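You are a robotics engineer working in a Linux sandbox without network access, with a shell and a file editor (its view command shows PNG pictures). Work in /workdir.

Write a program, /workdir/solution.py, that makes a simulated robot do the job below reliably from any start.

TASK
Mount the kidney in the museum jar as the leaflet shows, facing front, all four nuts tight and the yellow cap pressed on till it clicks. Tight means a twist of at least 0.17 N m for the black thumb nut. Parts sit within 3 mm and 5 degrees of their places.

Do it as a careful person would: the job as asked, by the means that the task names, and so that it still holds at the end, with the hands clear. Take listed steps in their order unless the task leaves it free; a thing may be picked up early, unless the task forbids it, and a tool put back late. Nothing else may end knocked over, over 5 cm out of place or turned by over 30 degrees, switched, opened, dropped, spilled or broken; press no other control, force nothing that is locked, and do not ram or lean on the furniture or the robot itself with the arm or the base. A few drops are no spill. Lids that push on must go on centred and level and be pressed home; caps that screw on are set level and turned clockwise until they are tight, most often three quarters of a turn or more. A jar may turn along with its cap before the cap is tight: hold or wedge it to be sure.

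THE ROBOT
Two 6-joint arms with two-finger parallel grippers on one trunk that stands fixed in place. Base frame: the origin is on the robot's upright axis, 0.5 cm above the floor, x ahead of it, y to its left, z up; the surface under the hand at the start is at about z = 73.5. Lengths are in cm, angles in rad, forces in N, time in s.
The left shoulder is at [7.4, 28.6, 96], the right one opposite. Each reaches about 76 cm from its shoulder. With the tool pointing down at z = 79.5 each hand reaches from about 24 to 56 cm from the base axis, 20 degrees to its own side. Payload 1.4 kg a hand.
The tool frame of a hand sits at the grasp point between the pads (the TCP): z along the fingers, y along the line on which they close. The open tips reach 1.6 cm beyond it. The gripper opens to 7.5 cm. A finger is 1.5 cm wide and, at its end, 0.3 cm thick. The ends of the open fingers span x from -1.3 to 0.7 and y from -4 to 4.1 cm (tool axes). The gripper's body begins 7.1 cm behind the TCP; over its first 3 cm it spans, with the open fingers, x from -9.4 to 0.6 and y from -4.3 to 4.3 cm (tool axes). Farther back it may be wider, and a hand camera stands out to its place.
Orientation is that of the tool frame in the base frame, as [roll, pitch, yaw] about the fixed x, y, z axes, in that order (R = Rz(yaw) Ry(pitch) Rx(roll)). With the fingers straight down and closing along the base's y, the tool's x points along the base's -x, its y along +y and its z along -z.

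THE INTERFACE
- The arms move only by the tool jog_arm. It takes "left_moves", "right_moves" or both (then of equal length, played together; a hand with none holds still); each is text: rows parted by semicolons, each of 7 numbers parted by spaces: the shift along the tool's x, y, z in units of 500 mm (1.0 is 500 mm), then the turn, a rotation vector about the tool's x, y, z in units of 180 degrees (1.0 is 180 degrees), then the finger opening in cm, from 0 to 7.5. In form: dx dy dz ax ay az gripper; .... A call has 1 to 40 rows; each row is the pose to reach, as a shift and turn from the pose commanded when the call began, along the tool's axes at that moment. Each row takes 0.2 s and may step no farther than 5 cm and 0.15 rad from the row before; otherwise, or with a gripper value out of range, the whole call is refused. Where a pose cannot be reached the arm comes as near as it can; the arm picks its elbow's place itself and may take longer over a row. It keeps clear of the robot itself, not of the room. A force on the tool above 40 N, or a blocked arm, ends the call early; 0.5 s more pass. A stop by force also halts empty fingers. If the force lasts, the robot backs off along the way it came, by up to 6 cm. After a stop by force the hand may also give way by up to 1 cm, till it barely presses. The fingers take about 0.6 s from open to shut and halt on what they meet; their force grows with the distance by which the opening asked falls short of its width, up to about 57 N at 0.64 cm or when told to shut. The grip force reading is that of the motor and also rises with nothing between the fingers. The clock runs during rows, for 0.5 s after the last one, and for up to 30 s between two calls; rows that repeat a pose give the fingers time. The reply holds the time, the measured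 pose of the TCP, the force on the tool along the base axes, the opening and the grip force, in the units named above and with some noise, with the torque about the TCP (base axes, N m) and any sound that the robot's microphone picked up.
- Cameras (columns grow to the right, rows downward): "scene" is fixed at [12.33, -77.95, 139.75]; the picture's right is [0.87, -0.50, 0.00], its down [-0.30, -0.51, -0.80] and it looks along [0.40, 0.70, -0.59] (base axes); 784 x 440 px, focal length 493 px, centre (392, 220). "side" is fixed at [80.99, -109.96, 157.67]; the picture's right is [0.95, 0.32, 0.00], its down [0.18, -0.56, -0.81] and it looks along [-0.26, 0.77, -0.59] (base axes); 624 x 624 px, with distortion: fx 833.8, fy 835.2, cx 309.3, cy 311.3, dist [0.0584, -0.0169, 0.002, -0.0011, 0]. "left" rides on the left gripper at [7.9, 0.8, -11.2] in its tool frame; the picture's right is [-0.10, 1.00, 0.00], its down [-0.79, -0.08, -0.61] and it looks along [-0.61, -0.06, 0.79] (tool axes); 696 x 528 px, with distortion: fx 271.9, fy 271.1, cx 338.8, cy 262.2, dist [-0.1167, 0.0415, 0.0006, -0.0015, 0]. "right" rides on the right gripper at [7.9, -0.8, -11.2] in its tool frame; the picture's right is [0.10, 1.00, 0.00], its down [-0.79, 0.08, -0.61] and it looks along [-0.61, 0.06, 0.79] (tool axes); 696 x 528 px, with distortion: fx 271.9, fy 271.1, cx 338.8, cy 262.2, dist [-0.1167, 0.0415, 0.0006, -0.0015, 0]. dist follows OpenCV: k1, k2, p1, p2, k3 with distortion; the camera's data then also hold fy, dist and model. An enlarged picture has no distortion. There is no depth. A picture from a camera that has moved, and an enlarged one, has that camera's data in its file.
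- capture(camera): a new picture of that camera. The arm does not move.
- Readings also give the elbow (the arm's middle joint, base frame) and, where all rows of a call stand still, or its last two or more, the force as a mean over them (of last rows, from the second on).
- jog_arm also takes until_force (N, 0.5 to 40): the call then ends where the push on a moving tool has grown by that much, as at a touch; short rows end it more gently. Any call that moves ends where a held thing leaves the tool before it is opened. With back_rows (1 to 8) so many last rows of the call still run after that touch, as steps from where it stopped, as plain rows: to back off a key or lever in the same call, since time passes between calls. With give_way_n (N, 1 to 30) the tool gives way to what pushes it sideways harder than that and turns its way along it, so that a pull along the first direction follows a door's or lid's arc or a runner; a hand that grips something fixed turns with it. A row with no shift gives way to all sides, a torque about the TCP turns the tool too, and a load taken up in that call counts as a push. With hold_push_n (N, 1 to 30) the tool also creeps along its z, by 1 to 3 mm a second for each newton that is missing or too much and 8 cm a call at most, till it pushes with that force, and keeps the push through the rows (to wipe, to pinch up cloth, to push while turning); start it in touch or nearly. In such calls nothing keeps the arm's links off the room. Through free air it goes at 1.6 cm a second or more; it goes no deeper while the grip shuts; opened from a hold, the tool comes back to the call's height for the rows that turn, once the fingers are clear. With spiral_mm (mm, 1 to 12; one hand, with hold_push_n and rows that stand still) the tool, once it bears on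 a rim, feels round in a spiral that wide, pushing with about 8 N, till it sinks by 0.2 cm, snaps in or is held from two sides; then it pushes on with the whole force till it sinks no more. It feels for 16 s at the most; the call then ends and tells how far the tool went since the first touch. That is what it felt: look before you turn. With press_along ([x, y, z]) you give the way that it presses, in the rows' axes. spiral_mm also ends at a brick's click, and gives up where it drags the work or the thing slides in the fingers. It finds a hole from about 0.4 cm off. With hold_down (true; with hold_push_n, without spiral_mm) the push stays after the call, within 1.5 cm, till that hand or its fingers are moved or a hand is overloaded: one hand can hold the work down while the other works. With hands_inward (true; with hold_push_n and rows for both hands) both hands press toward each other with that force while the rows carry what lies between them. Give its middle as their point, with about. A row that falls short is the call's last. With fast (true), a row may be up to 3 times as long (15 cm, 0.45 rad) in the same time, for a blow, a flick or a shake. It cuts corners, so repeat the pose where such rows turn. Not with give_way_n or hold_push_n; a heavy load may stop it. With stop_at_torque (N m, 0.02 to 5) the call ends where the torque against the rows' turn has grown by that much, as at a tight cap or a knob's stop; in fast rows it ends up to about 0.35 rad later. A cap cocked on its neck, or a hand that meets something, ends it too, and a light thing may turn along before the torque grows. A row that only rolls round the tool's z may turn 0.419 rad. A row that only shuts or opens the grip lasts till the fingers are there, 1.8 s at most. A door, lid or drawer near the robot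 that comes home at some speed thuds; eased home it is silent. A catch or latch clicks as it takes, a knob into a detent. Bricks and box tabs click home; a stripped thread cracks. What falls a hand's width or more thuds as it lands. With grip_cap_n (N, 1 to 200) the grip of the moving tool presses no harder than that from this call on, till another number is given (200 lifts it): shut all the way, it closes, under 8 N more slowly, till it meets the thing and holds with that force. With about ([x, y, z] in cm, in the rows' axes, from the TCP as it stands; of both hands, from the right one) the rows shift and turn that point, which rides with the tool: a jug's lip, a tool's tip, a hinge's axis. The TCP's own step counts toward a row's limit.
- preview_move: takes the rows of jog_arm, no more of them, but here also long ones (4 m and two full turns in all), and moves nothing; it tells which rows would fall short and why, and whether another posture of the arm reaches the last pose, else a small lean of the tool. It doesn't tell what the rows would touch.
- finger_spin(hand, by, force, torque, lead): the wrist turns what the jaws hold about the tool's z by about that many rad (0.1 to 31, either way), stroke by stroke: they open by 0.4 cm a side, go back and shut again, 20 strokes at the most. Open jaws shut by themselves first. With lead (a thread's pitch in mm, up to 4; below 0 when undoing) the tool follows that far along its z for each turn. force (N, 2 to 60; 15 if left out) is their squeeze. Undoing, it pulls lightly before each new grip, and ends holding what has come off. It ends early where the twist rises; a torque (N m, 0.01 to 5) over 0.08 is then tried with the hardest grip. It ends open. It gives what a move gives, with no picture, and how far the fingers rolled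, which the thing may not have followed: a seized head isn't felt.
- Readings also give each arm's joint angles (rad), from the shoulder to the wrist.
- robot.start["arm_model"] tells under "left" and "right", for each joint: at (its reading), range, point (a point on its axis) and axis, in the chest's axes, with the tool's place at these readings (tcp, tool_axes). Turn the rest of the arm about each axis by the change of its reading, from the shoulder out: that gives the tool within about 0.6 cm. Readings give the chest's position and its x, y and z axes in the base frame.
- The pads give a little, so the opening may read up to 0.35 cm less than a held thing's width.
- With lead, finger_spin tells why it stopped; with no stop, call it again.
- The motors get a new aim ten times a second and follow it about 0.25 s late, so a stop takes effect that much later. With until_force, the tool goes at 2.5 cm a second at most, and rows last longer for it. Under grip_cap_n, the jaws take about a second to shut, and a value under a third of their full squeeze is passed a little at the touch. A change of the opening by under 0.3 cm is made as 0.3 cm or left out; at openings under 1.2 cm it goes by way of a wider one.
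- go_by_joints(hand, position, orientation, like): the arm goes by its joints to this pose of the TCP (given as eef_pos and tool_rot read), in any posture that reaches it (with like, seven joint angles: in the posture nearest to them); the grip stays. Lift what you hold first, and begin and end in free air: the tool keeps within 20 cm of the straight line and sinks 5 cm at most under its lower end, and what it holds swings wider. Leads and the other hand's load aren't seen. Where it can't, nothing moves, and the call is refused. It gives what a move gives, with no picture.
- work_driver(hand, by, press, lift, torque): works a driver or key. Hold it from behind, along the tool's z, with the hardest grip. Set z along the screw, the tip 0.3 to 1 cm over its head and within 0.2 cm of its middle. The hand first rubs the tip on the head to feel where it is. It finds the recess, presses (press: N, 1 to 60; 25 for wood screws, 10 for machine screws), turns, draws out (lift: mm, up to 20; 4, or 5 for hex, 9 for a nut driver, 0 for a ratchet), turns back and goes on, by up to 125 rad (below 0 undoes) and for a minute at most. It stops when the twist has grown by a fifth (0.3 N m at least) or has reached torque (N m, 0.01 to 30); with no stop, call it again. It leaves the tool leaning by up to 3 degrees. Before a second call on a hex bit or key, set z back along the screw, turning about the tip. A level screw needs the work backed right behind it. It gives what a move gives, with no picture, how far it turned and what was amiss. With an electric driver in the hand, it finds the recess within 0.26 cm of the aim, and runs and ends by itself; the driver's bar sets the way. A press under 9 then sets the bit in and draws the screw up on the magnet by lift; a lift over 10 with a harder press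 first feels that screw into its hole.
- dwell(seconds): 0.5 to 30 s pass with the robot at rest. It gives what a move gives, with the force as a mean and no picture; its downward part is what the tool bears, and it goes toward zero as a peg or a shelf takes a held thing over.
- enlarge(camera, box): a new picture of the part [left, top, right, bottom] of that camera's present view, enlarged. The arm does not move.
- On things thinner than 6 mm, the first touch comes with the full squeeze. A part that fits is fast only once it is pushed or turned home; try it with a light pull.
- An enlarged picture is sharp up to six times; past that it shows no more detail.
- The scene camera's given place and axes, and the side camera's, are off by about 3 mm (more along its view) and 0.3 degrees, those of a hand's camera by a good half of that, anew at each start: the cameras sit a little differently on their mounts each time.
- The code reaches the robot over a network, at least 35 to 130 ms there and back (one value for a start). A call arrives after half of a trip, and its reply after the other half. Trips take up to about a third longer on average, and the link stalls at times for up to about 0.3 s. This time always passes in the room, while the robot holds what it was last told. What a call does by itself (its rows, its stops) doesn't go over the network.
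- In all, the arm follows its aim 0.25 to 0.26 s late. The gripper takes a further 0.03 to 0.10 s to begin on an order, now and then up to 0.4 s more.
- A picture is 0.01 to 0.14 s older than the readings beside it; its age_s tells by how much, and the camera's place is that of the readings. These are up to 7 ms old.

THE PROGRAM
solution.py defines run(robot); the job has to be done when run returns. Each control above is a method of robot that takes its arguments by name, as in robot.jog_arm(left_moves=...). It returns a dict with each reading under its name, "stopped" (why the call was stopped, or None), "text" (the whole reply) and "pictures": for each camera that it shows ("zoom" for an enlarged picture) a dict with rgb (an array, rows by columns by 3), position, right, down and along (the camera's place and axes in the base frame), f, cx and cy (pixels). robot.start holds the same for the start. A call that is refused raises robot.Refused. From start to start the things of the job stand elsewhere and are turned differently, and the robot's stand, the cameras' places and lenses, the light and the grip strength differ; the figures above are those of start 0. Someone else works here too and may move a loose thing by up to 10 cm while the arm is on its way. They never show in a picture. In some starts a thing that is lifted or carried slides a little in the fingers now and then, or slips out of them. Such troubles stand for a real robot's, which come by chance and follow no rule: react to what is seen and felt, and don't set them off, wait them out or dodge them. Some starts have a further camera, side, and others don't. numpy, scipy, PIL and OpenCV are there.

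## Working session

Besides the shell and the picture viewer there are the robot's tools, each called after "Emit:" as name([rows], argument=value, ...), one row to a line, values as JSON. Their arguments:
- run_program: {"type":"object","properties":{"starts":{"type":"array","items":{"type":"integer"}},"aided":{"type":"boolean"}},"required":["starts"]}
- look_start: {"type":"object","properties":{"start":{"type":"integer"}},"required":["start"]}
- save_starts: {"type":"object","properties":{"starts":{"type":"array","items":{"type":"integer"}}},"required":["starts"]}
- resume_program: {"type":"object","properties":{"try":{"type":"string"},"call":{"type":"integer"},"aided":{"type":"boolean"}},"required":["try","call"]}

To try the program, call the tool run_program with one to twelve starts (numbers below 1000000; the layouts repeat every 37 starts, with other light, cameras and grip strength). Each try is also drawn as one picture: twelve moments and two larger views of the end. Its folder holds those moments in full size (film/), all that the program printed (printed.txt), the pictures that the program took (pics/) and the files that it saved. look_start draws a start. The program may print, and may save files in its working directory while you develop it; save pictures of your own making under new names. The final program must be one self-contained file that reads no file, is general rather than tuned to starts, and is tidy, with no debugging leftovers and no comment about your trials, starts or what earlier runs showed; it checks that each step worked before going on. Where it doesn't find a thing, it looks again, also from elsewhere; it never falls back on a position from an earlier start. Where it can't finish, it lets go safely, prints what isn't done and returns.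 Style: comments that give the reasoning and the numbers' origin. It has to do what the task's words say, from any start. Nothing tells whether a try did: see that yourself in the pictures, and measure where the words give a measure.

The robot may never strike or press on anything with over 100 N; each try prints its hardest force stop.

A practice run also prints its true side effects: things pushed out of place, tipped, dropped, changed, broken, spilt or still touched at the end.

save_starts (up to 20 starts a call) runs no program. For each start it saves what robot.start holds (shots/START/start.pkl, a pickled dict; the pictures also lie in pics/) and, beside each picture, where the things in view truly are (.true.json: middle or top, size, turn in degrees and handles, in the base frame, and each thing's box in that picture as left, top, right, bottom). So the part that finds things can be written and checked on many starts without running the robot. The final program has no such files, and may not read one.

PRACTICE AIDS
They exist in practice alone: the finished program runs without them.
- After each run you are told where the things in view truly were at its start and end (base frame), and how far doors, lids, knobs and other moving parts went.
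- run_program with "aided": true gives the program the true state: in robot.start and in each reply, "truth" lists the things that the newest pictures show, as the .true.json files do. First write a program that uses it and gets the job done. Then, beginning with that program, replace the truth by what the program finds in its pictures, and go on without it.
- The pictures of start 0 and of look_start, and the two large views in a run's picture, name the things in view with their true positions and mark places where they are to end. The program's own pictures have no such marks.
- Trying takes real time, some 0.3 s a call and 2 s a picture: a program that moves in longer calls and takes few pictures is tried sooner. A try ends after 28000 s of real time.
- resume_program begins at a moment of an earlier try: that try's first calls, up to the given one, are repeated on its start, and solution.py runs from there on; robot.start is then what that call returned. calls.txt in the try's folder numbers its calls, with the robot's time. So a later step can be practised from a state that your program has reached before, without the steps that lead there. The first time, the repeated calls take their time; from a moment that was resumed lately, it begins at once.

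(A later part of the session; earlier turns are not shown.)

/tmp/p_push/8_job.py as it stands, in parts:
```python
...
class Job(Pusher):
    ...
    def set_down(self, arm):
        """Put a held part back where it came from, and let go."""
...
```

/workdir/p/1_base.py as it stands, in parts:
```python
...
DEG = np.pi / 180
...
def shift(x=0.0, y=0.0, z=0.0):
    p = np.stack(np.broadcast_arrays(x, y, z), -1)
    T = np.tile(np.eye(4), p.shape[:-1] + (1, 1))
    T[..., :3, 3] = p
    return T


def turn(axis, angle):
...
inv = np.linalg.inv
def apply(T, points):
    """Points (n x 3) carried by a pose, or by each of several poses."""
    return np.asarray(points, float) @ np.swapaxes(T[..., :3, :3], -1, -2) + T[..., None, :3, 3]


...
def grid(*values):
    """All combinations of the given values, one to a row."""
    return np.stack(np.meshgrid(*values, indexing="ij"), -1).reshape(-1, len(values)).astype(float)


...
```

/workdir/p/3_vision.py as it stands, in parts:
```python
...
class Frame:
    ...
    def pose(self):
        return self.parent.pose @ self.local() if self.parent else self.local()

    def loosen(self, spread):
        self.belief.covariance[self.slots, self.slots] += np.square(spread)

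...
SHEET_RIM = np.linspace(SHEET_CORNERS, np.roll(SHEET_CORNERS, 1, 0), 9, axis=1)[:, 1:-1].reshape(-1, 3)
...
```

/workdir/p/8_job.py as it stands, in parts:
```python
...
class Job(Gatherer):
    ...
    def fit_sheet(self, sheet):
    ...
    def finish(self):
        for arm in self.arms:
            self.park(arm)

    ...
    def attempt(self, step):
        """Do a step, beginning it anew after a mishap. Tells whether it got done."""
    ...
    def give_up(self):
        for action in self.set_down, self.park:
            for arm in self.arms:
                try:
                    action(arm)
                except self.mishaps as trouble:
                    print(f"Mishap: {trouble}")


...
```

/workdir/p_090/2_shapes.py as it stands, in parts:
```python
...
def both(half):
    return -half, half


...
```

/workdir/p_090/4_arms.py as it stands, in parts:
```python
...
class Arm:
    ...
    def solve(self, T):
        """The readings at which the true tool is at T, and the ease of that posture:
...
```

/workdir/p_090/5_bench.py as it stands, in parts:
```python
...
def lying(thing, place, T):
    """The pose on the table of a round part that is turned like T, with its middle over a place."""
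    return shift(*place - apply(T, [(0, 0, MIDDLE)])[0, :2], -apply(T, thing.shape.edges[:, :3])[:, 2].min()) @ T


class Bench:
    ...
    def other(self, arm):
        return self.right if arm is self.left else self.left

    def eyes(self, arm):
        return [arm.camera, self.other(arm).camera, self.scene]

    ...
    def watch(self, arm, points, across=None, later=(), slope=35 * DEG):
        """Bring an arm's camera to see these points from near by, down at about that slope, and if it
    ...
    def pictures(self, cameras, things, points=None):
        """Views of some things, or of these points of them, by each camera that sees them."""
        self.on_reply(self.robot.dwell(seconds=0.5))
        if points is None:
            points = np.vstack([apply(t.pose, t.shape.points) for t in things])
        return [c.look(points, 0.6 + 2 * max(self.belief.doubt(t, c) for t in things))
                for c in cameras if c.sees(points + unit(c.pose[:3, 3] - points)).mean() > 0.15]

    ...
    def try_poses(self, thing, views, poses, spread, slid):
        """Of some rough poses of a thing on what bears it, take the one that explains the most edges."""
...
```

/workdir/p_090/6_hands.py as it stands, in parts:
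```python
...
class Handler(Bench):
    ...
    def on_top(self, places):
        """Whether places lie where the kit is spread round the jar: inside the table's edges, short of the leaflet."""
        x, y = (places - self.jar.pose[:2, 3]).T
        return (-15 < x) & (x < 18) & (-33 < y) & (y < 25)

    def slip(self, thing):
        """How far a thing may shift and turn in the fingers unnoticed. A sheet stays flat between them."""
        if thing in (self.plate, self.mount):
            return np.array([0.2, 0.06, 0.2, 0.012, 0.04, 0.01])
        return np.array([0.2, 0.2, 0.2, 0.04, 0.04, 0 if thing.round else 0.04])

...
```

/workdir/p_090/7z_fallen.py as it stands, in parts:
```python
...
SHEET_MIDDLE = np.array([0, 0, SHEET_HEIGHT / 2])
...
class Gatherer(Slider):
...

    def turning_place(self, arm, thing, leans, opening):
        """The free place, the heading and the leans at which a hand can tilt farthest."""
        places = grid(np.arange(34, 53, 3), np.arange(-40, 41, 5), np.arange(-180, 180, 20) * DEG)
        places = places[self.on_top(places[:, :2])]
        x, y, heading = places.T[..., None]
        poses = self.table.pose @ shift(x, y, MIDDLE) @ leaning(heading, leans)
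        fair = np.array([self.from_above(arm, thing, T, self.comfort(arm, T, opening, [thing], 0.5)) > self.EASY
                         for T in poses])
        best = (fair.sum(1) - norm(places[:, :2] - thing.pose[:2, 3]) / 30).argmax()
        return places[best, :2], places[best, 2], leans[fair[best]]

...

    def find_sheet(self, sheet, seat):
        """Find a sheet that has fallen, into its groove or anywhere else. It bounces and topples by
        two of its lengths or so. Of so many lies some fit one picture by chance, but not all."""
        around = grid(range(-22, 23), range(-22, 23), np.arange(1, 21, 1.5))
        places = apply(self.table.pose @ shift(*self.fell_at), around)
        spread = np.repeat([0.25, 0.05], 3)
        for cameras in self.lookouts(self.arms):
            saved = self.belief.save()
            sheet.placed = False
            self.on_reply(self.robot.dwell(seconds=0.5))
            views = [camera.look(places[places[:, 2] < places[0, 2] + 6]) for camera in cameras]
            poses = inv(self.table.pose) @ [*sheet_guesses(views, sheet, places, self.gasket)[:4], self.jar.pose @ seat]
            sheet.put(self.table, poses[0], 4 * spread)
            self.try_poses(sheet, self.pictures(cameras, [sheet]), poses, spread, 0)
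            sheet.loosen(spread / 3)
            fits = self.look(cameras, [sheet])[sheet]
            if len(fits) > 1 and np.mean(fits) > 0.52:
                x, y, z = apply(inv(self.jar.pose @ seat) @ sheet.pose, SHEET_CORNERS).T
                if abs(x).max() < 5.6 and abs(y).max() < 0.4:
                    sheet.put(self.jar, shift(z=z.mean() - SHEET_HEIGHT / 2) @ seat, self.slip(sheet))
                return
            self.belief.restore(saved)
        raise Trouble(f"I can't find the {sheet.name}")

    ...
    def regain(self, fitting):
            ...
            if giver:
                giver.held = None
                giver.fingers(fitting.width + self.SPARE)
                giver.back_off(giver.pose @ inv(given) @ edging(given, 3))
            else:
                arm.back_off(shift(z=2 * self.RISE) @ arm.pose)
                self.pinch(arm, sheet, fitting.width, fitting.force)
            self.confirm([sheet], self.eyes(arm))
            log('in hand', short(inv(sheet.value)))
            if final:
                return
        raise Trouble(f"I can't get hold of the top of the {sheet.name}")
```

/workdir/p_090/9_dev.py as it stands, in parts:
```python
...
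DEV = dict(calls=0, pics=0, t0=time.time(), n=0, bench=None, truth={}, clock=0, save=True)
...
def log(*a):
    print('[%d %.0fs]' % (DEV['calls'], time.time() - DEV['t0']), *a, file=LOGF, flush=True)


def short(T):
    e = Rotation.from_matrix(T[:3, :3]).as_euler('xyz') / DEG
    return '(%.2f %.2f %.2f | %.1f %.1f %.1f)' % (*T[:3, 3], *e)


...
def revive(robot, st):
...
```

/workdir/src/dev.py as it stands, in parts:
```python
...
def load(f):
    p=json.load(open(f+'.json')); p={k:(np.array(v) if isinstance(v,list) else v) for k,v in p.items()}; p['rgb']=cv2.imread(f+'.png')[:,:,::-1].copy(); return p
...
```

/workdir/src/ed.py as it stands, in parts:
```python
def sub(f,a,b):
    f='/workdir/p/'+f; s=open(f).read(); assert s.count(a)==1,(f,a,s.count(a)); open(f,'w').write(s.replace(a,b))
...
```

View /workdir/v/m.jpg

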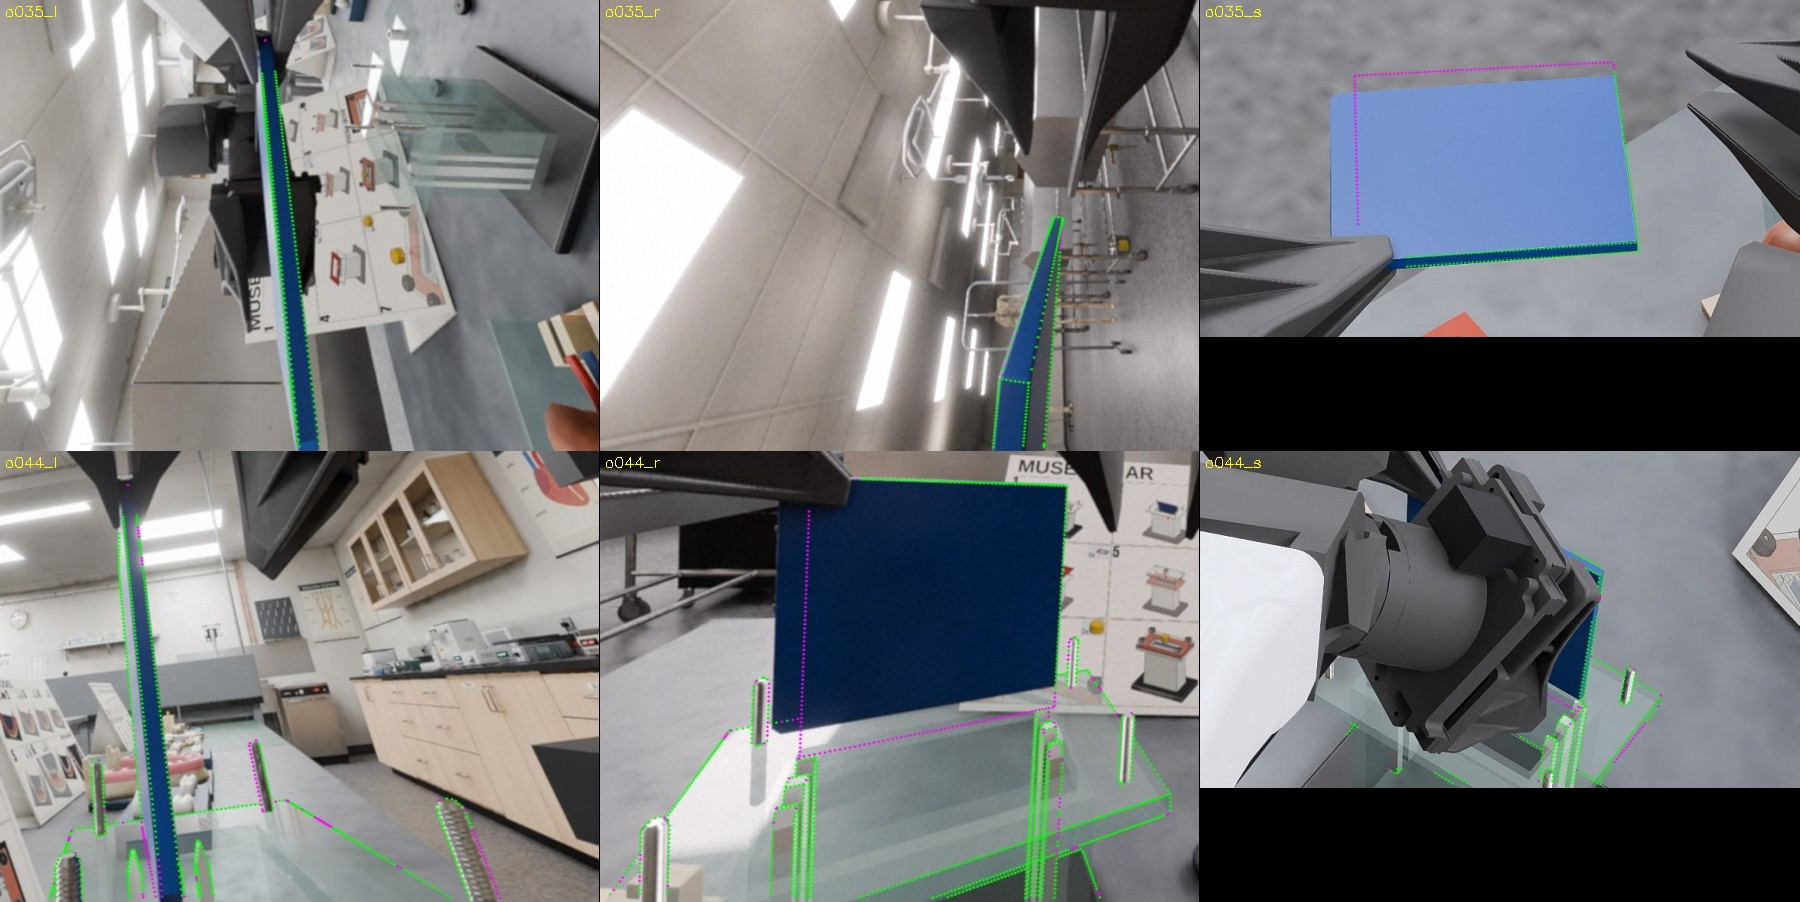

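```bash
cd /workdir && grep -n "def \|^class " p/3_vision.py p/5_bench.py p/4_arms.py p/7_slide.py | cut -c1-150; sed -n '/^SHEET_CORNERS/,$p' p/3_vision.py | head -70
```

```text
p/3_vision.py:10:def on_table(distance, angle):
p/3_vision.py:15:class Frame:
p/3_vision.py:18:    def __init__(self, belief, T, parent, spread):
p/3_vision.py:27:    def local(self):
p/3_vision.py:30:    def move(self, step):
p/3_vision.py:33:    def twists(self):
p/3_vision.py:37:    def chain(self):
p/3_vision.py:41:    def known(self):
p/3_vision.py:45:    def pose(self):
p/3_vision.py:48:    def loosen(self, spread):
p/3_vision.py:51:    def put(self, parent, T, spread):
p/3_vision.py:58:class Thing(Frame):
p/3_vision.py:59:    def __init__(self, belief, name, shape):
p/3_vision.py:65:    def may_slide(self, distance):
p/3_vision.py:72:class Tool(Frame):
p/3_vision.py:83:    def __init__(self, belief, shoulder):
p/3_vision.py:89:    def shares(self, q):
p/3_vision.py:94:    def error(self, q):
p/3_vision.py:97:    def local(self):
p/3_vision.py:100:    def move(self, step):
p/3_vision.py:103:    def twists(self):
p/3_vision.py:108:    def read(self, q):
p/3_vision.py:119:class View:
p/3_vision.py:122:    def __init__(self, picture, camera):
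p/3_vision.py:128:    def project(self, points):
p/3_vision.py:133:def sample(picture, pixels):
p/3_vision.py:138:class Outline:
p/3_vision.py:144:    def __init__(self, view, thing):
p/3_vision.py:175:    def search(self, reach):
p/3_vision.py:191:    def slopes(self):
p/3_vision.py:200:    def matches(self):
p/3_vision.py:208:def nearest_edge(places, clarity, now, blur):
p/3_vision.py:214:class Belief:
p/3_vision.py:215:    def __init__(self):
p/3_vision.py:221:    def save(self):
p/3_vision.py:224:    def restore(self, saved):
p/3_vision.py:229:    def move(self, step):
p/3_vision.py:233:    def hidden(self, eye, points):
p/3_vision.py:250:    def slopes(self, mover, watcher, points, directions):
p/3_vision.py:259:    def measure(self, slopes, misses, spread):
p/3_vision.py:266:    def sight(self, thing, camera, place, spread):
p/3_vision.py:272:    def doubt(self, mover, watcher, points=((0, 0, 0),)):
p/3_vision.py:280:    def _hunt(self, A, places, clarity, weight, gone, width, reach):
p/3_vision.py:305:    def _fit(self, pairs, widths, moved):
p/3_vision.py:339:    def _fit_in_turn(self, views, things):
p/3_vision.py:361:    def observe(self, views, things):
p/3_vision.py:390:def flatten(view, table, height):
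p/3_vision.py:403:def stencil(size, yaw):
p/3_vision.py:410:def ramp(value, zero, one):
p/3_vision.py:414:def colour_scores(flat, shown, colour, size, hole):
p/3_vision.py:433:def edges_of(picture):
p/3_vision.py:441:def edge_scores(flat, shown, size):
p/3_vision.py:453:def likeness(view, kind, table):
p/3_vision.py:460:def round_about(centre, radius):
p/3_vision.py:465:def guesses(views, kind, table, chance):
p/3_vision.py:498:def tint(view, sheet, gasket):
p/3_vision.py:511:def sheet_guesses(views, sheet, places, gasket):
p/3_vision.py:519:    def blurred(cm):
p/3_vision.py:524:    def merit(poses, pictures):
p/5_bench.py:5:def box_distance(points, boxes):
p/5_bench.py:11:def found(fits, alone=0.7):
p/5_bench.py:16:def lying(thing, place, T):
p/5_bench.py:21:class Bench:
p/5_bench.py:28:    def __init__(self, robot):
p/5_bench.py:51:    def on_reply(self, reply):
p/5_bench.py:56:    def other(self, arm):
p/5_bench.py:59:    def eyes(self, arm):
p/5_bench.py:62:    def family(self, thing):
p/5_bench.py:66:    def group(self, thing):
p/5_bench.py:72:    def room(self, arm, q, opening=None, ignoring=(), load=True):
p/5_bench.py:92:    def apart(self, arm, q, others):
p/5_bench.py:103:    def route(self, arm, goal):
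p/5_bench.py:106:        def detours(q, scatter):
p/5_bench.py:114:        def length(a, b):
p/5_bench.py:117:        def free(a, b):
p/5_bench.py:127:        def open_path(path):
p/5_bench.py:144:    def go(self, arm, q, way=None):
p/5_bench.py:151:    def travel(self, arm, T, later=()):
p/5_bench.py:164:    def parking(self, arm):
p/5_bench.py:168:    def park(self, arm):
p/5_bench.py:178:    def watch(self, arm, points, across=None, later=(), slope=35 * DEG):
p/5_bench.py:210:    def pictures(self, cameras, things, points=None):
p/5_bench.py:218:    def look(self, cameras, things, points=None):
p/5_bench.py:225:    def astray(self, camera, things):
p/5_bench.py:229:    def confirm(self, wanted, cameras, points=None):
p/5_bench.py:249:    def lay(self, thing, place, yaw):
p/5_bench.py:258:    def try_poses(self, thing, views, poses, spread, slid):
p/5_bench.py:270:    def tell_lie(self, thing, cameras):
p/5_bench.py:276:    def find(self, thing, views):
p/5_bench.py:287:        def taken(place):
p/5_bench.py:321:    def lookouts(self, arms):
p/5_bench.py:330:    def survey(self, things):
p/4_arms.py:5:class Camera(Frame):
p/4_arms.py:6:    def __init__(self, robot, belief, name, parent, parent_as_read, spread):
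p/4_arms.py:13:    def pixels(self, seen):
p/4_arms.py:20:    def sees(self, points):
p/4_arms.py:24:    def look(self, points=None, margin=1.0):
p/4_arms.py:38:def row_length(A, B):
p/4_arms.py:44:class Arm:
p/4_arms.py:52:    def __init__(self, robot, belief, side, on_reply):
p/4_arms.py:66:    def take(self, reply):
p/4_arms.py:78:    def find_fingers(self):
p/4_arms.py:86:    def q(self):
p/4_arms.py:90:    def pose(self):
p/4_arms.py:93:    def pose_at(self, q):
p/4_arms.py:96:    def solve(self, T):
p/4_arms.py:106:    def balls(self, q, opening=None, load=True):
p/4_arms.py:115:    def play(self, postures, openings=None, **options):
p/4_arms.py:135:    def tie(self):
p/4_arms.py:143:    def follow(self, corners, pace=4.0):
p/4_arms.py:154:    def line(self, T, start=None):
p/4_arms.py:161:    def glide(self, T, pace=1.5):
p/4_arms.py:169:    def back_off(self, T):
p/4_arms.py:173:    def kick(self, T, force=(0, 0, 0)):
p/4_arms.py:185:    def wind_up(self, q, force):
p/4_arms.py:189:    def settle(self, T, points=(PAD,), within=0.06, tries=8):
p/4_arms.py:203:    def fingers(self, opening, force=None):
p/7_slide.py:7:def slid(T, steps):
p/7_slide.py:13:def slide_between(A, B):
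p/7_slide.py:21:class Hold:
p/7_slide.py:28:class Slider(Handler):
p/7_slide.py:29:    def __init__(self, robot):
p/7_slide.py:34:    def holds(self, thing):
p/7_slide.py:46:    def space(self, thing, poses):
p/7_slide.py:52:    def lay_anew(self, fitting):
p/7_slide.py:76:    def plan_slide(self, thing, goals, merits, least):
p/7_slide.py:101:    def drag(self, arm, thing, width, step):
p/7_slide.py:106:        def gone(T):
p/7_slide.py:129:    def slide(self, thing, step, arm, grip, width, approach):
p/7_slide.py:150:    def slide_to_best(self, thing, goals, merit):
p/7_slide.py:162:    def round_home(self, thing, distance, angle):
p/7_slide.py:170:    def bring_in_reach(self, thing, ease_at, distance, angle):
p/7_slide.py:172:        def merit(poses):
p/7_slide.py:178:    def far(self, thing, poses):
p/7_slide.py:183:    def put_back(self, thing):
SHEET_CORNERS = grid(both(5.1), [0], (0, SHEET_HEIGHT))[[0, 1, 3, 2]]
SHEET_RIM = np.linspace(SHEET_CORNERS, np.roll(SHEET_CORNERS, 1, 0), 9, axis=1)[:, 1:-1].reshape(-1, 3)

# For each sheet: points that show its colour, and points just beside those.
MARKS = {"blue plate": (grid(np.linspace(-4.5, 4.5, 5), [0], np.linspace(0.6, 10.6, 5)),
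                        SHEET_RIM * 1.14 - [0, 0, 0.8]),
         "kidney mount": (np.vstack([grid((-2.2, -1.1), [-1], np.linspace(3, 8.2, 5)), grid((-1, 0), [-1], (2, 9.2)),
                                     grid((1, 2, 3), [-0.8], [6.8])]),
                          np.vstack([grid([-3.8], [-1], (3, 5.6, 8.2)), grid((-2, 0, 1.8), [-1], (0.3, 10.9)),
                                     grid((1.8, 2.8), [-1], (2, 4.4, 9.2))]))}


def tint(view, sheet, gasket):
    """How much each pixel has of the plate's blue or the kidney's red, which is but a faint pink through
    its glass. The gasket has the same hue."""
    picture = cv2.GaussianBlur(view.smooth + 8, (0, 0), 1.2)
    picture /= np.median(picture, (0, 1))
    red, green, blue = np.moveaxis(picture, 2, 0) / picture.mean(2)
    if sheet.name == "blue plate":
        return ramp(blue - red, 0.08, 0.25)
    outline = view.project(apply(gasket.pose, grid(both(8.6), both(5.7), (0, GASKET_THICKNESS)))).clip(-9999, 9999)
    pink = ramp(red - 2 * green + blue, 0.005, 0.04) * ramp(red - blue, 0.03, 0.08)
    return cv2.fillConvexPoly(pink, cv2.convexHull(outline.astype(np.int32)), 0)


def sheet_guesses(views, sheet, places, gasket):
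    """Likely poses of a sheet, best first. Its colour, seen in all views, tells at which of some places it is.
    Of many turns there, those that best lay its marks on the colour and its rim on edges are bettered at random."""
    inside, outside = MARKS[sheet.name]
    middle, random = inside.mean(0), sheet.belief.random
    layers = [np.dstack([tint(view, sheet, gasket), edges.real, edges.imag])
              for view, edges in ((view, edges_of(view.smooth + 8)) for view in views)]

    def blurred(cm):
        sizes = [cm * view.f / norm(places.mean(0) - view.camera.pose[:3, 3]) for view in views]
        return [cv2.GaussianBlur(layer, (0, 0), size) * np.float32([1, size / 2, size / 2])
                for layer, size in zip(layers, sizes)]

    def merit(poses, pictures):
        total = 0
        for view, picture in zip(views, pictures):
            within, beside, rim = (view.project(apply(poses, marks - middle)) for marks in (inside, outside, SHEET_RIM))
            sides = unit(np.gradient(rim.reshape(len(poses), 4, -1, 2), axis=2)) @ [1, -1j]
            along = ((sample(picture, rim) @ [0, 1, 1j]).reshape(sides.shape) / sides ** 2).real.clip(0, 1)
            colour = sample(picture, within)[..., 0].mean(1) - sample(picture, beside)[..., 0].mean(1)
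            total += colour + along.mean((1, 2))
        return total

    pictures = blurred(1.2)
    place = places[sum(sample(p, view.project(places[None]))[0, :, 0] for view, p in zip(views, pictures)).argmax()]
    poses = nudge(shift(*place), np.c_[np.zeros((6000, 3)), Rotation.random(6000, random).as_rotvec()])
    poses = poses[np.argsort(-merit(poses, blurred(0.8)))[:200:3]]
    for cm in np.geomspace(0.8, 0.15, 9):
        steps = random.normal(size=(len(poses), 60, 6)) * np.linspace(0, cm * np.repeat([1.2, 0.3], 3), 60)
        tries = nudge(np.repeat(poses, 60, 0), steps.reshape(-1, 6))
        merits = merit(tries, blurred(cm)).reshape(-1, 60)
        poses = tries[merits.argmax(1) + 60 * np.arange(len(poses))]
    order = np.argsort(-merits.max(1))
    poses = poses[order] @ shift(*-middle)
    corners = apply(poses, SHEET_CORNERS)
    again = np.tril(norm(corners[:, None] - corners).max(-1) < 1.2, -1).any(1)
    log('merits', merits.max(1)[order][~again][:6])
    return poses[~again]
```

```bash
cd /workdir && sed -n '/def eyes/,$p' p/5_bench.py | head -230; cat /tmp/k3.py; cat t11.py t10.py
```

```text
    def eyes(self, arm):
        return [arm.camera, self.other(arm).camera, self.scene]

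    def family(self, thing):
        """A thing and what rides on it."""
        return [t for t in self.things if t.known and thing in t.chain()]

    def group(self, thing):
        """The family of the thing that bears this one, or else its own."""
        return self.family(thing.parent if thing.parent in self.things else thing)

    # -- Room to move -------------------------------------------------------

    def room(self, arm, q, opening=None, ignoring=(), load=True):
        """For each posture, the clearance from the table, the things and the robot itself."""
        middles, radii = arm.balls(q, opening, load)
        clear = np.full(middles.shape[:-1], self.AMPLE) + radii
        near = middles[..., 0] < BODY[:, 0].max() + clear
        clear[near] = np.minimum(clear[near], box_distance(middles[near], BODY))
        # Ignoring the table excuses only the fingers and their load, which are points.
        clear = np.minimum(clear, middles[..., 2] - self.table.pose[2, 3] + 9 * (radii == 0) * (self.table in ignoring))
        for thing in self.things:
            if thing.known and thing not in ignoring and thing is not arm.held:
                local, boxes = apply(inv(thing.pose), middles), thing.shape.boxes
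                bounds = np.array([np.c_[boxes.min((0, 2)), boxes.max((0, 2))]])
                near = box_distance(local, bounds) < clear
                clear[near] = np.minimum(clear[near], box_distance(local[near], boxes))
        frames = links(q)
        folded = box_distance(apply(inv(frames[1]) @ frames[6], CAMERA_BALLS[:, :3]), UPPER_ARM) - CAMERA_BALLS[:, 3]
        clear = np.minimum((clear - radii).min(-1), folded.min(-1))
        other = self.other(arm)
        return clear if other in ignoring else np.minimum(clear, self.apart(arm, q, other.q))

    def apart(self, arm, q, others):
        """The clearance between the arms, less the 3 cm that the robot wants between its own parts."""
        sets = []
        for a, postures in (arm, q), (self.other(arm), np.atleast_2d(others)):
            middles, radii = a.balls(postures, 7.5, load=False)
            keep = (radii > 0) | (np.arange(len(radii)) % 11 == 0)
            sets.append((middles[..., keep, :], radii[keep]))
        (mine, radii), (theirs, their_radii) = sets
        distance = cdist(mine.reshape(-1, 3), theirs.reshape(-1, 3)) - np.tile(their_radii, len(theirs))
        return (distance.min(1).reshape(mine.shape[:-1]) - radii).min(-1) - 3

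    def route(self, arm, goal):
        """A short way to a posture that keeps 2 cm clear: straight, else by raised or drawn-in
        postures, else by paths that branch out at random from both ends."""
        def detours(q, scatter):
            T = arm.pose_at(q)
            inward, back = unit((arm.shoulder.pose - T)[:2, 3]), -unit(T[:2, 2])
            poses = [nudge(shift(*aside, up) @ T, scatter * self.belief.random.normal(size=6) * np.repeat([1, 0.08], 3))
                     for aside in ((0, 0), 3 * back, 7 * inward, 16 * inward) for up in (0, 5, 11, 18, 26)]
            postures, ease = arm.solve(np.array(poses[1:]))
            return [p for p in postures[ease > 0.3] if self.room(arm, p) > 2] + [self.parking(arm)]

        def length(a, b):
            return np.abs(a - b) @ [40, 40, 30, 15, 12, 5]      # about the lever of each joint

        def free(a, b):
            key = a.tobytes() + b.tobytes()
            if key not in tried:
                along = np.linspace(0, 1, int(length(a, b) / 2.5) + 3)
                clear = self.room(arm, a + along[:, None] * (b - a))
                # Near an end that is itself close to something, it is enough not to come closer.
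                needed = np.minimum(clear[0] + along * length(a, b) / 16, clear[-1] + (1 - along) * length(a, b) / 16)
                tried[key] = (clear > np.minimum(needed - 0.3, 2)).all()
            return tried[key]

        def open_path(path):
            return all(map(free, path, path[1:]))

        tried, starts, ends = {}, [[arm.q]], [[goal]]
        for scatter in [0] + [3] * 7:
            for paths in starts, ends:
                paths[:] = filter(open_path, paths)
                path = paths[self.belief.random.integers(len(paths))]
                paths += [path + [q] for q in detours(path[-1], scatter)]
            ways = sorted(((a + b[::-1], a, b) for a in starts for b in ends),
                          key=lambda w: sum(map(length, w[0], w[0][1:])))
            budget = len(tried) + 200
            for way, a, b in ways:
                if len(tried) < budget and open_path(a) and open_path(b) and free(a[-1], b[-1]):
                    return way[1:]
        return None

    def go(self, arm, q, way=None):
        """Through free air to a posture, more slowly with a load."""
        way = way or self.route(arm, q)
        if not way:
            raise Trouble(f"there is no clear way for the {arm.side} arm")
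        arm.follow(way, 2.5 if arm.held else 4.0)

    def travel(self, arm, T, later=()):
        """Through free air to T. The other arm makes way for that and for the poses that come later."""
        postures, ease = arm.solve(np.array([T, *later]))
        if ease[0] < 0.02:
            raise Trouble(f"the {arm.side} arm can't reach there")
        other, straight = self.other(arm), np.linspace(arm.q, postures[0], 12)[1:]
        way = self.apart(arm, np.vstack([straight, postures]), other.q).min() > 2 and self.route(arm, postures[0])
        if not way:
            self.park(other)
        self.go(arm, postures[0], way)
        if arm.adrift:
            arm.tie()

    def parking(self, arm):
        T = shift(31, 42 * arm.outward, 105) @ leaning(25 * DEG * arm.outward, 35 * DEG)
        return inverse(inv(SHOULDERS[arm.side]) @ T)[0]

    def park(self, arm):
        """Out of the way. Rows are relative, so this also ties the command to a known pose again."""
        q = self.parking(arm)
        if np.abs(q - arm.told).max() > 1e-6:
            arm.trim = np.zeros(6)
            self.go(arm, q)
            arm.tie()

    # -- Looking ------------------------------------------------------------

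    def watch(self, arm, points, across=None, later=(), slope=35 * DEG):
        """Bring an arm's camera to see these points from near by, down at about that slope, and if it
        can be, square to the direction `across`. It keeps clear of the other arm's later poses."""
        middle, size = points.mean(0), norm(np.ptp(points, axis=0))
        nearest = max(21, 1.4 * size)
        heading, dip, distance, skew = grid(np.arange(-130, 131, 10) * DEG, np.arange(12, 76, 9) * DEG,
                                            nearest + np.array([0, 4, 9, 15, 23]), np.array([-28, 0, 28]) * DEG).T
        sight = np.c_[np.cos(heading) * np.cos(dip), np.sin(heading) * np.cos(dip), -np.sin(dip)]
        eyes = middle - sight * distance[:, None]
        # The part of the picture that the hand leaves free lies round 10 degrees over the tool's z.
        T = shift(*eyes.T) @ turn("z", heading + skew) @ turn("y", 100 * DEG + dip) @ shift(*-arm.camera.value[:3, 3])
        q, ease = arm.solve(T)
        merit = -distance / 20 - 1.5 * abs(dip - slope) - 0.5 * abs(skew) - 0.2 * np.abs(q - arm.q).max(1)
        if across is not None:
            merit -= 2.5 * (unit(sight[:, :2]) @ unit(across[:2])) ** 2
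        other = self.other(arm)
        taken = np.vstack([other.q, *(other.solve(T)[0] for T in later)])
        best, seen = None, 0
        arm.tool.placed = arm.shoulder.placed = False
        for i in sorted(np.flatnonzero(ease > 0.8), key=lambda i: -merit[i]):
            if seen > 60 or best and best[0] > merit[i]:
                break
            if self.apart(arm, q[i], taken) > 2.5 and self.room(arm, q[i]) > 3:
                seen += 1
                worth = merit[i] - 3 * self.belief.hidden(eyes[i], points + 0.3 * unit(eyes[i] - points)).mean()
                best = max(best, (worth, i)) if best else (worth, i)
        arm.tool.placed = arm.shoulder.placed = True
        way = best and self.route(arm, q[best[1]])
        if way:
            arm.follow(way)
        return bool(way)

    def pictures(self, cameras, things, points=None):
        """Views of some things, or of these points of them, by each camera that sees them."""
        self.on_reply(self.robot.dwell(seconds=0.5))
        if points is None:
            points = np.vstack([apply(t.pose, t.shape.points) for t in things])
        return [c.look(points, 0.6 + 2 * max(self.belief.doubt(t, c) for t in things))
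                for c in cameras if c.sees(points + unit(c.pose[:3, 3] - points)).mean() > 0.15]

    def look(self, cameras, things, points=None):
        """Picture some things and fit them. Returns each one's fits, best first."""
        things = [t for t in things if t.tracked]
        fits = self.belief.observe(self.pictures(cameras, things, points), things)
        self.fits.update(fits)
        return {thing: sorted((fit for (_, t), fit in fits.items() if t is thing), reverse=True) for thing in things}

    def astray(self, camera, things):
        """Whether a camera should have seen some of these things and saw none: then the belief has it wrong."""
        return max((self.fits[camera, thing] for thing in things if (camera, thing) in self.fits), default=1) < SEEN

    def confirm(self, wanted, cameras, points=None):
        """Make sure that things are about where they were believed to be. What stands on the
        table may have been nudged: if in doubt, look again more widely and with all cameras.
        Half the outline of a nut will then do: no more of it shows before the jar's black foot.
        The covered jar shows badly, so the gasket or the lid on it can vouch for it."""
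        things = list(dict.fromkeys(t for thing in wanted for t in self.group(thing)))
        for chosen, nudged, least in (cameras, 0.04, 0.62), (self.eyes(self.left), 0.5, 0.47):
            saved = self.belief.save()
            for thing in things:
                if thing.parent is self.table:
                    thing.may_slide(nudged)
            fits = self.look(chosen, things, points)
            seen = [thing for thing in fits if found(fits[thing], least if thing in self.nuts else 0.62)]
            seen += [thing.parent for thing in seen if thing in (self.gasket, self.lid)]
            missing = [thing for thing in wanted if thing not in seen]
            if not missing and not all(self.astray(camera, things) for camera in cameras):
                return
            self.belief.restore(saved)
        raise Trouble(f"I don't see the {(missing or wanted)[0].name} where it should be")

    def lay(self, thing, place, yaw):
        """Suppose that a thing stands on the table about there. A flat part that has been upset
        may lie aslant, partly on something low."""
        aslant = thing in self.upset and not thing.round
        height = REST_HEIGHT * (0.5 if aslant else thing is self.gasket)
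        thing.put(self.table, shift(*place[:2], height) @ turn("z", yaw), on_table(5, 0 if thing.round else 0.12))
        if aslant:
            thing.loosen([0, 0, 0.6, 0.1, 0.08, 0])

    def try_poses(self, thing, views, poses, spread, slid):
        """Of some rough poses of a thing on what bears it, take the one that explains the most edges."""
        saved, tries = self.belief.save(), []
        for T in poses:
            self.belief.restore(saved)
            thing.put(thing.parent, T, spread)
            thing.may_slide(slid)
            self.belief.observe(views, [thing])
            tries.append((self.belief.evidence, self.belief.save()))
        log('lies', np.array([t[0] for t in tries]))
        self.belief.restore(max(tries, key=lambda t: t[0])[1])

    def tell_lie(self, thing, cameras):
        """A round part may have landed upright, upside down or on its side."""
        poses = [lying(thing, thing.value[:2, 3], turn("z", yaw) @ turn("y", tilt))
                 for yaw, tilt in [(0, 0), (0, np.pi), *grid(np.arange(8) * np.pi / 4, [np.pi / 2])]]
        self.try_poses(thing, self.pictures(cameras, [thing]), poses, np.zeros(6), 0.6)

    def find(self, thing, views):
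        """Follow up the likely places in wide views with enlarged ones, till the thing's outline fits.
        The kit lies round the jar; what someone has moved is within 10 cm of where it was."""
        chance = round_about(self.jar.pose[:2, 3] if self.jar.known else (55, 8), 50)
        if thing.parent is self.table:
            chance += 4 * round_about(thing.pose[:2, 3], 13)
        places = guesses(views, thing.name, self.table, chance)
        cameras, tried = [view.camera for view in views], []
        low = [self.rest, self.cap, *self.nuts] * (not thing.round)      # a flat part may lie over these
        others = [t for t in self.things if t.known and t not in low]

        def taken(place):
            half_width = thing.shape.boxes[0][1, 1]
import os, sys; os.chdir('/tmp')
import glob
exec(''.join(open(f).read() for f in sorted(glob.glob('/workdir/p/[1-9]*.py'))))
class R: start=None
b = revive(R(), pickle.load(open('/workdir/runs/085_start161/s027.pkl','rb'))[0])
F=b.gasket_fitting()
y, heading, lean = grid(both(4.05), [0, np.pi], np.arange(15, 56, 2.5) * DEG).T
hb=hand_balls(4.3); tips=hb[hb[:,3]==0][:,:3]
print([round(apply(leaning(0,l*DEG),tips)[:,2].min(),2) for l in range(15,56,5)])
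for z in np.arange(0.4,1.1,0.1):
    e,a,_,g=b.best_grip(replace(F,grips=shift(0,y,z)@leaning(heading,lean))); print(round(z,2),round(e,2),a.side,short(g))
import warnings; warnings.simplefilter('ignore')
def run(robot):
    b = revive(robot, matching(robot, '08[56]_*/cp_drop.pkl'))
    t = (b.left.held or b.right.held); F = b.lid_fitting() if t is b.lid else b.gasket_fitting()
    b.landings = [(b.table, np.eye(4)), (b.jar, F.seats[0])]; DEV['step'] = 4 + (t is b.lid)
    b.recover()
    print(b.attempt(b.fit_lid if t is b.lid else b.fit_gasket))
MOUNT_SHARE = 0.55
import warnings; warnings.simplefilter('ignore')
_follow = Arm.follow
RNG = np.random.default_rng(int(time.time() * 1000) % 100000)
DROPPED = {'blue plate' if RNG.random() < MOUNT_SHARE else 'kidney mount'}
def follow(s, corners, pace=4.0):
    if not LATE and s.held and pace == 2.5 and s.held.name not in DROPPED and s.held.name != 'gasket':
        DROPPED.add(s.held.name)
        c = np.vstack([s.q, np.atleast_2d(corners)])
        fine = np.vstack([np.linspace(a, b, 40) for a, b in zip(c, c[1:])]); P = forward(fine)[:, :3, 3]
        along = np.r_[0, np.cumsum(norm(np.diff(P, axis=0)))]; d = RNG.uniform(2, along[-1] + 8)
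        _follow(s, fine[along < d][::3], pace)
        print('drop', s.held.name, round(d), round(along[-1]))
        s.fingers(s.width + 1.2); s.fingers(0, 20); checkpoint(DEV['bench'], 'drop')
        raise Slipped('test drop')
    return _follow(s, corners, pace)
Arm.follow = follow
_kick = Arm.kick
LATE = RNG.random() < 0.25
def kick(s, T, force=(0, 0, 0)):
    b = DEV['bench']
    if s.held and s.held.name not in DROPPED and norm((s.held.pose - b.jar.pose)[:3, 3]) < 11:
        DROPPED.add(s.held.name); print('late drop', s.held.name)
        s.fingers(s.width + 0.65); s.fingers(0, 20); raise Slipped('test drop')
    return _kick(s, T, force)
Arm.kick = kick
_raise = Job.regain
def regain(s, f):
    checkpoint(s, 'raise%d' % DEV['calls']); return _raise(s, f)
Job.regain = regain
def run(robot):
    part(robot, 0, 4)
```

```bash
cd /workdir && sed -n '/^def checkpoint/,$p' p/9_dev.py; sed -n '110,130p' runs/092_start181/calls.txt | cut -c1-110; sed -n '/def observe/,/^def flatten/p' p/3_vision.py; sed -n '/def put/,/^class Tool/p' p/3_vision.py; tail -30 runs/092_start181/log.txt | cut -c1-150
```

```text
def checkpoint(b, name):
    pickle.dump(state(b), open('cp_%s.pkl' % name, 'wb')); log('CHECKPOINT', name)


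def state(b):
    F = b.belief.frames; ix = lambda f: None if f is None else F.index(f)
    st = dict(tracked=[t.tracked for t in b.things], calls=DEV['calls'], n=DEV['n'], cov=b.belief.covariance, frames=[(f.value, ix(f.parent), f.placed) for f in F],
              arms=[(a.told, a.trim, a.opening, ix(a.held), a.tool.slack) for a in b.arms],
              start={k: ({c: {**p, 'rgb': np.zeros(p['rgb'].shape[:2] + (0,))} for c, p in v.items()} if k == 'pictures' else v) for k, v in b.robot.start.items()},
              last={k: v for k, v in DEV['last'].items() if k != 'pictures'},
              homes={ix(t): T for t, T in getattr(b, 'homes', {}).items()})
    return st


def revive(robot, st):
    if isinstance(st, str): st = pickle.load(open(st, 'rb'))
    b = [c for c in (globals().get("Job"), globals().get("Handler"), Bench) if c][0](Spy(robot, st['start'])); F = b.belief.frames
    b.on_reply(st['last']); DEV['last'] = st['last']
    b.belief.covariance = st['cov']
    for f, (v, p, k) in zip(F, st['frames']): f.value, f.parent, f.placed = v, None if p is None else F[p], k
    for a, (told, trim, o, h, q) in zip(b.arms, st['arms']): a.told, a.trim, a.opening, a.held, a.tool.slack = told, trim, o, None if h is None else F[h], q if np.ndim(q) == 0 else 0
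    b.homes = {F[i]: T for i, T in st['homes'].items()}
    DEV['calls'], DEV['n'] = st['calls'], st['n']
    for t, k in zip(b.things, st.get('tracked', [])): t.tracked = k
    return b



_attempt = Job.attempt


def attempt(s, step):
    DEV['step'] = DEV.get('step', -1) + 1
    log('===== STEP', DEV['step'], list(s.steps())[DEV['step']][0], 'clock', DEV['clock'], 'MB', resource.getrusage(resource.RUSAGE_SELF).ru_maxrss // 1024)
    if DEV['step'] > 1: checkpoint(s, '%02d' % DEV['step'])
    return _attempt(s, step)


Job.attempt = attempt


def part(robot, first, last, cp=None):
    b = revive(robot, cp) if cp else Job(robot); DEV['step'] = first - 1
    for name, step in list(b.steps())[first:last + 1]:
        if not b.attempt(step): print('FAILED', name); break
    else: checkpoint(b, '%02d' % (last + 1))
    return b



def matching(robot, pattern):
    import glob
    def miss(f):
        st = pickle.load(open(f, 'rb')); st = st[0] if isinstance(st, tuple) else st
        return abs(st['last']['clock'] - robot.start['clock']) + sum(norm(np.subtract(st['last'][k], robot.start[k])) for k in ('left_eef_pos', 'right_eef_pos') if k in robot.start)
    f = min(glob.glob('/workdir/runs/' + pattern), key=miss); print(f, round(miss(f), 2)); return f
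110 127.1 s enlarge
111 127.3 s enlarge
112 127.4 s enlarge
113 129.2 s dwell
114 129.2 s enlarge
115 129.4 s enlarge
116 129.5 s enlarge
117 131.1 s jog_arm
118 132.2 s jog_arm
119 133.2 s dwell
120 133.3 s enlarge
121 133.4 s enlarge
122 133.6 s enlarge
123 135.8 s dwell
124 135.9 s enlarge
125 136.1 s enlarge
126 144.3 s dwell
127 144.5 s enlarge
128 144.6 s enlarge
129 147.6 s jog_arm
130 152.1 s jog_arm
    def observe(self, views, things):
        """Take in pictures of some things. The first picture can mislead, as of a sheet seen edge on, so
        where they disagree each gets its turn at being first. Returns the fit for each camera and thing."""
        before, tries = self.save(), []
        for first in range(max(len(views), 1)):
            self.restore(before)
            fits = self._fit_in_turn(views[first:] + views[:first], things)
            tries.append((sum(fit * np.sqrt(weight) for fit, weight in fits.values()), fits, self.save()))
            if all(fit > 0.6 for fit, _ in fits.values()):
                break
        self.evidence, fits, after = max(tries, key=lambda t: t[0])
        self.restore(after)
        return {(view.camera, thing): fit for (view, thing), (fit, _) in fits.items()}


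# ---------------------------------------------------------------------------
# First guesses, by colour, on a picture laid flat on the table.
# ---------------------------------------------------------------------------

MAP_STEP = 1 / 3
MAP_X, MAP_Y = np.arange(15, 98, MAP_STEP), np.arange(-75, 70, MAP_STEP)     # a little more than the arms reach
YAWS = np.arange(-180, 0, 5) * DEG           # those at which a thing's front is toward the robot

# For each kind: colour, the height at which that shows, half sizes of the patch and of its hole.
PATCHES = {"jar": ("dark", 1.2, (9, 6.5), (5.5, 3.2)), "holder": ("wood", 1.0, (7, 6), (0, 0)),
           "gasket": ("red", 1.8, (8.2, 5.3), (5.2, 2.8)), "lid": (None, 0.7, (8.2, 5.3), (0, 0)),
           "nut": ("dark", 1.0, (1.2, 1.2), (0, 0)), "cap": ("yellow", 1.0, (1.3, 1.3), (0, 0))}


def flatten(view, table, height):
    def put(self, parent, T, spread):
        """Forget what was known: it is now about at T on that parent."""
        self.parent, self.value, self.placed = parent, T, True
        self.belief.covariance[self.slots] = self.belief.covariance[:, self.slots] = 0
        self.loosen(spread)


class Thing(Frame):
    def __init__(self, belief, name, shape):
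        super().__init__(belief, np.eye(4), None, np.zeros(6))
        self.name, self.shape, self.placed = name, shape, False
        self.round = name in ("nut", "cap")
        self.tracked = True        # whether it is still looked for in pictures

    def may_slide(self, distance):
        """Allow for its having slid and turned by about so much on what it stands on."""
        R = self.value[:3, :3]
        ways = block_diag(R.T, R.T) * on_table(distance, distance * (norm(R[:2, 2]) / 2 if self.round else 1 / 9))
        self.belief.covariance[np.ix_(self.slots, self.slots)] += ways @ ways.T


class Tool(Frame):
[910 1697s]   rub [-0.07 -0.04 11.81 -0.07  0.05 -0.04]
[911 1698s]   rub [-0.03 -0.01 11.78 -0.03  0.03 -0.05]
[912 1699s]   rub [-0.02  0.01 11.78  0.04  0.04 -0.09]
[913 1700s]   rub [-0.   -0.02 11.81 -0.17 -0.06 -0.01]
[920 1712s] o090 3.8s l:0.83/0.74 r:0.43/0.78 s:0.64/0.84 blue p (9.13 0.01 6.30 | -174.6 -84.0 174.7) d0.01; jar (47.84 -16.80 0.00 | 0.0 0.0 -87.9) 
[920 1712s] inspect [-0.05 -0.06 12.09 -0.14  0.13 -0.07] doubt 0.018
[922 1718s] lower 11.45 [ 0.13  0.11 11.9   0.43 -0.4   0.03]
[923 1719s]   rub [-0.01 -0.16 11.88 -0.04 -0.23 -0.15]
[924 1720s]   rub [-0.05 -0.1  11.79 -0.29  0.03 -0.02]
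[925 1722s]   rub [-0.03 -0.03 11.87 -0.13 -0.08 -0.  ]
[926 1723s]   rub [-0.03 -0.03 11.84 -0.15 -0.07 -0.01]
[927 1725s]   rub [-0.05 -0.03 11.81 -0.13  0.08 -0.06]
[934 1736s] o091 3.7s l:0.85/0.72 r:0.37/0.81 s:0.67/0.84 blue p (9.15 0.01 6.30 | -174.5 -84.1 174.6) d0.03; jar (47.84 -16.80 0.00 | 0.0 0.0 -87.9) 
[934 1736s] inspect [-0.01 -0.04 12.17  0.09  0.05 -0.03] doubt 0.024
[935 1741s] lower 11.45 [ 0.08  0.14 11.88  0.41 -0.43  0.02]
[936 1742s]   rub [ 0.02  0.02 11.89  0.18 -0.18 -0.03]
[937 1743s]   rub [ 0.01 -0.02 11.83  0.01 -0.08 -0.04]
[938 1744s]   rub [-0.01 -0.03 11.83 -0.07 -0.02 -0.02]
[939 1745s]   rub [-0.01 -0.02 11.81 -0.07 -0.01 -0.  ]
[940 1746s]   rub [ 0.01 -0.05 11.79 -0.14 -0.02 -0.03]
[946 1757s] o092 4.5s l:0.84/0.72 r:0.43/0.80 s:0.67/0.83 blue p (9.14 0.01 6.28 | -174.5 -84.1 174.7) d0.03; jar (47.85 -16.80 0.00 | 0.0 0.0 -87.9) 
[946 1757s] inspect [ 0.03  0.02 12.05  0.11 -0.07  0.  ] doubt 0.018
[947 1762s] lower 11.45 [ 0.16  0.12 11.9   0.39 -0.51  0.06]
[948 1764s]   rub [ 0.   -0.14 11.9   0.13 -0.16 -0.26]
[949 1765s]   rub [-0.12 -0.01 11.77 -0.39  0.19  0.  ]
[950 1766s]   rub [-0.    0.05 11.84  0.03  0.01  0.01]
[951 1768s]   rub [-0.05 -0.04 11.8  -0.08  0.11  0.09]
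[952 1769s]   rub [-0.04 -0.14 11.78 -0.17 -0.04 -0.17]
[953 1771s] TROUBLE the blue plate won't go down
[953 1771s] TROUBLE the left arm can't reach there
```

```bash
cd /workdir && sed -n 11,20p p/5_bench.py; cat src/ed.py; cp -r p p_092; python - <<'E'
import sys; sys.path.insert(0,'src')
from ed import *
sub('p/7z_fallen.py', '''    def find_sheet(self, sheet, seat):
''', '''    def tell_sides(self, cameras):
        """The plate is only 1 cm higher than wide, so two or three of its edges also fit when it is taken
        for lying a quarter turn round. Tells whether that was the case."""
        before = self.plate.value
        middles = SHEET_MIDDLE + grid(both(0.5), [0], both(0.5))
        turned = before @ shift(*middles.T) @ turn("y", np.pi / 2) @ shift(*-SHEET_MIDDLE)
        self.try_poses(self.plate, self.pictures(cameras, [self.plate]), [before, *turned], self.slip(self.plate), 0)
        return abs(before[:3, 2] @ self.plate.value[:3, 2]) < 0.7

    def find_sheet(self, sheet, seat):
''')
sub('p/7z_fallen.py', '''            sheet.loosen(spread / 3)
''', '''            if sheet is self.plate:
                self.tell_sides(cameras)
            sheet.loosen(spread / 3)
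''')
sub('p/7z_fallen.py', '''            log('in hand', short(inv(sheet.value)))
            if final:
                return
''', '''            log('in hand', short(inv(sheet.value)))
            if sheet is self.plate and not giver:
                self.watch(self.other(arm), apply(sheet.pose, SHEET_RIM), np.cross(sheet.pose[:3, 1], [0, 0, 1]))
            if sheet is self.plate and self.tell_sides(self.eyes(arm)):
                self.makeshift = True
            if not self.makeshift:
                return
''')
sub('p/7z_fallen.py', '''    def turning_place(self, arm, thing, leans, opening):
        """The free place, the heading and the leans at which a hand can tilt farthest."""
        places = grid(np.arange(34, 53, 3), np.arange(-40, 41, 5), np.arange(-180, 180, 20) * DEG)
        places = places[self.on_top(places[:, :2])]
''', '''    def handy_places(self):
        """Places on the table in easy reach, each with all headings."""
        places = grid(np.arange(34, 53, 3), np.arange(-40, 41, 5), np.arange(-180, 180, 20) * DEG)
        return places[self.on_top(places[:, :2])]

    def set_aside(self, arm):
        """Set a held part down on the table where there is most room, tilted as it is."""
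        if arm.held:
            poses = np.array([lying(arm.held, place, turn("z", yaw) @ arm.held.pose)
                              for *place, yaw in self.handy_places()])
            q, ease = arm.solve(shift(z=[[0], [self.RISE]]) @ self.table.pose @ poses @ inv(arm.held.value))
            room = self.room(arm, q[0], ignoring=[self.table, self.other(arm)])
            self.landings = [(self.table, poses[np.minimum(4 * ease.min(0), room).argmax()])]
            self.set_down(arm)

    def turning_place(self, arm, thing, leans, opening):
        """The free place, the heading and the leans at which a hand can tilt farthest."""
        places = self.handy_places()
''')
sub('p/8_job.py', 'for action in self.set_down, self.park:', 'for action in self.set_down, self.set_aside, self.park:')
E
cat > t14.py <<'E'
import warnings; warnings.simplefilter('ignore')
def run(robot):
    st = pickle.load(open('/workdir/runs/092_start181/s021.pkl', 'rb'))[0]
    b = revive(robot, st); DEV['step'] = 1
    b.fell_at = b.holder.pose[:2, 3] + [3, -1]; b.upset |= {b.plate}
    print(b.attempt(lambda: b.fit_sheet(b.plate)))
E
cat > t15.py <<'E'
import warnings; warnings.simplefilter('ignore')
def run(robot):
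    st = pickle.load(open('/workdir/runs/092_start181/s038.pkl', 'rb'))[0]
    b = revive(robot, st); DEV['step'] = 1
    b.set_aside(b.left); b.finish()
E
./mk t14.py; awk 'length>120' p/7z_fallen.py
```

```text
def found(fits, alone=0.7):
    """Whether the fits of a thing in several views, best first, show that it is where it is believed to be."""
    return len(fits) > 0 and (fits[0] > alone or np.mean(fits[:2]) > 0.55)


def lying(thing, place, T):
    """The pose on the table of a round part that is turned like T, with its middle over a place."""
    return shift(*place - apply(T, [(0, 0, MIDDLE)])[0, :2], -apply(T, thing.shape.edges[:, :3])[:, 2].min()) @ T



def sub(f,a,b):
    f='/workdir/p/'+f; s=open(f).read(); assert s.count(a)==1,(f,a,s.count(a)); open(f,'w').write(s.replace(a,b))
def between(f,a,b,new):
    f='/workdir/p/'+f; s=open(f).read(); i=s.index(a); j=s.index(b,i) if b else len(s); open(f,'w').write(s[:i]+new+s[j:])Traceback (most recent call last):
  File "<stdin>", line 3, in <module>
  File "/workdir/src/ed.py", line 3, in sub
    f='/workdir/p/'+f; s=open(f).read(); assert s.count(a)==1,(f,a,s.count(a)); open(f,'w').write(s.replace(a,b))
                         ~~~~^^^
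FileNotFoundError: [Errno 2] No such file or directory: '/workdir/p/p/7z_fallen.py'
```

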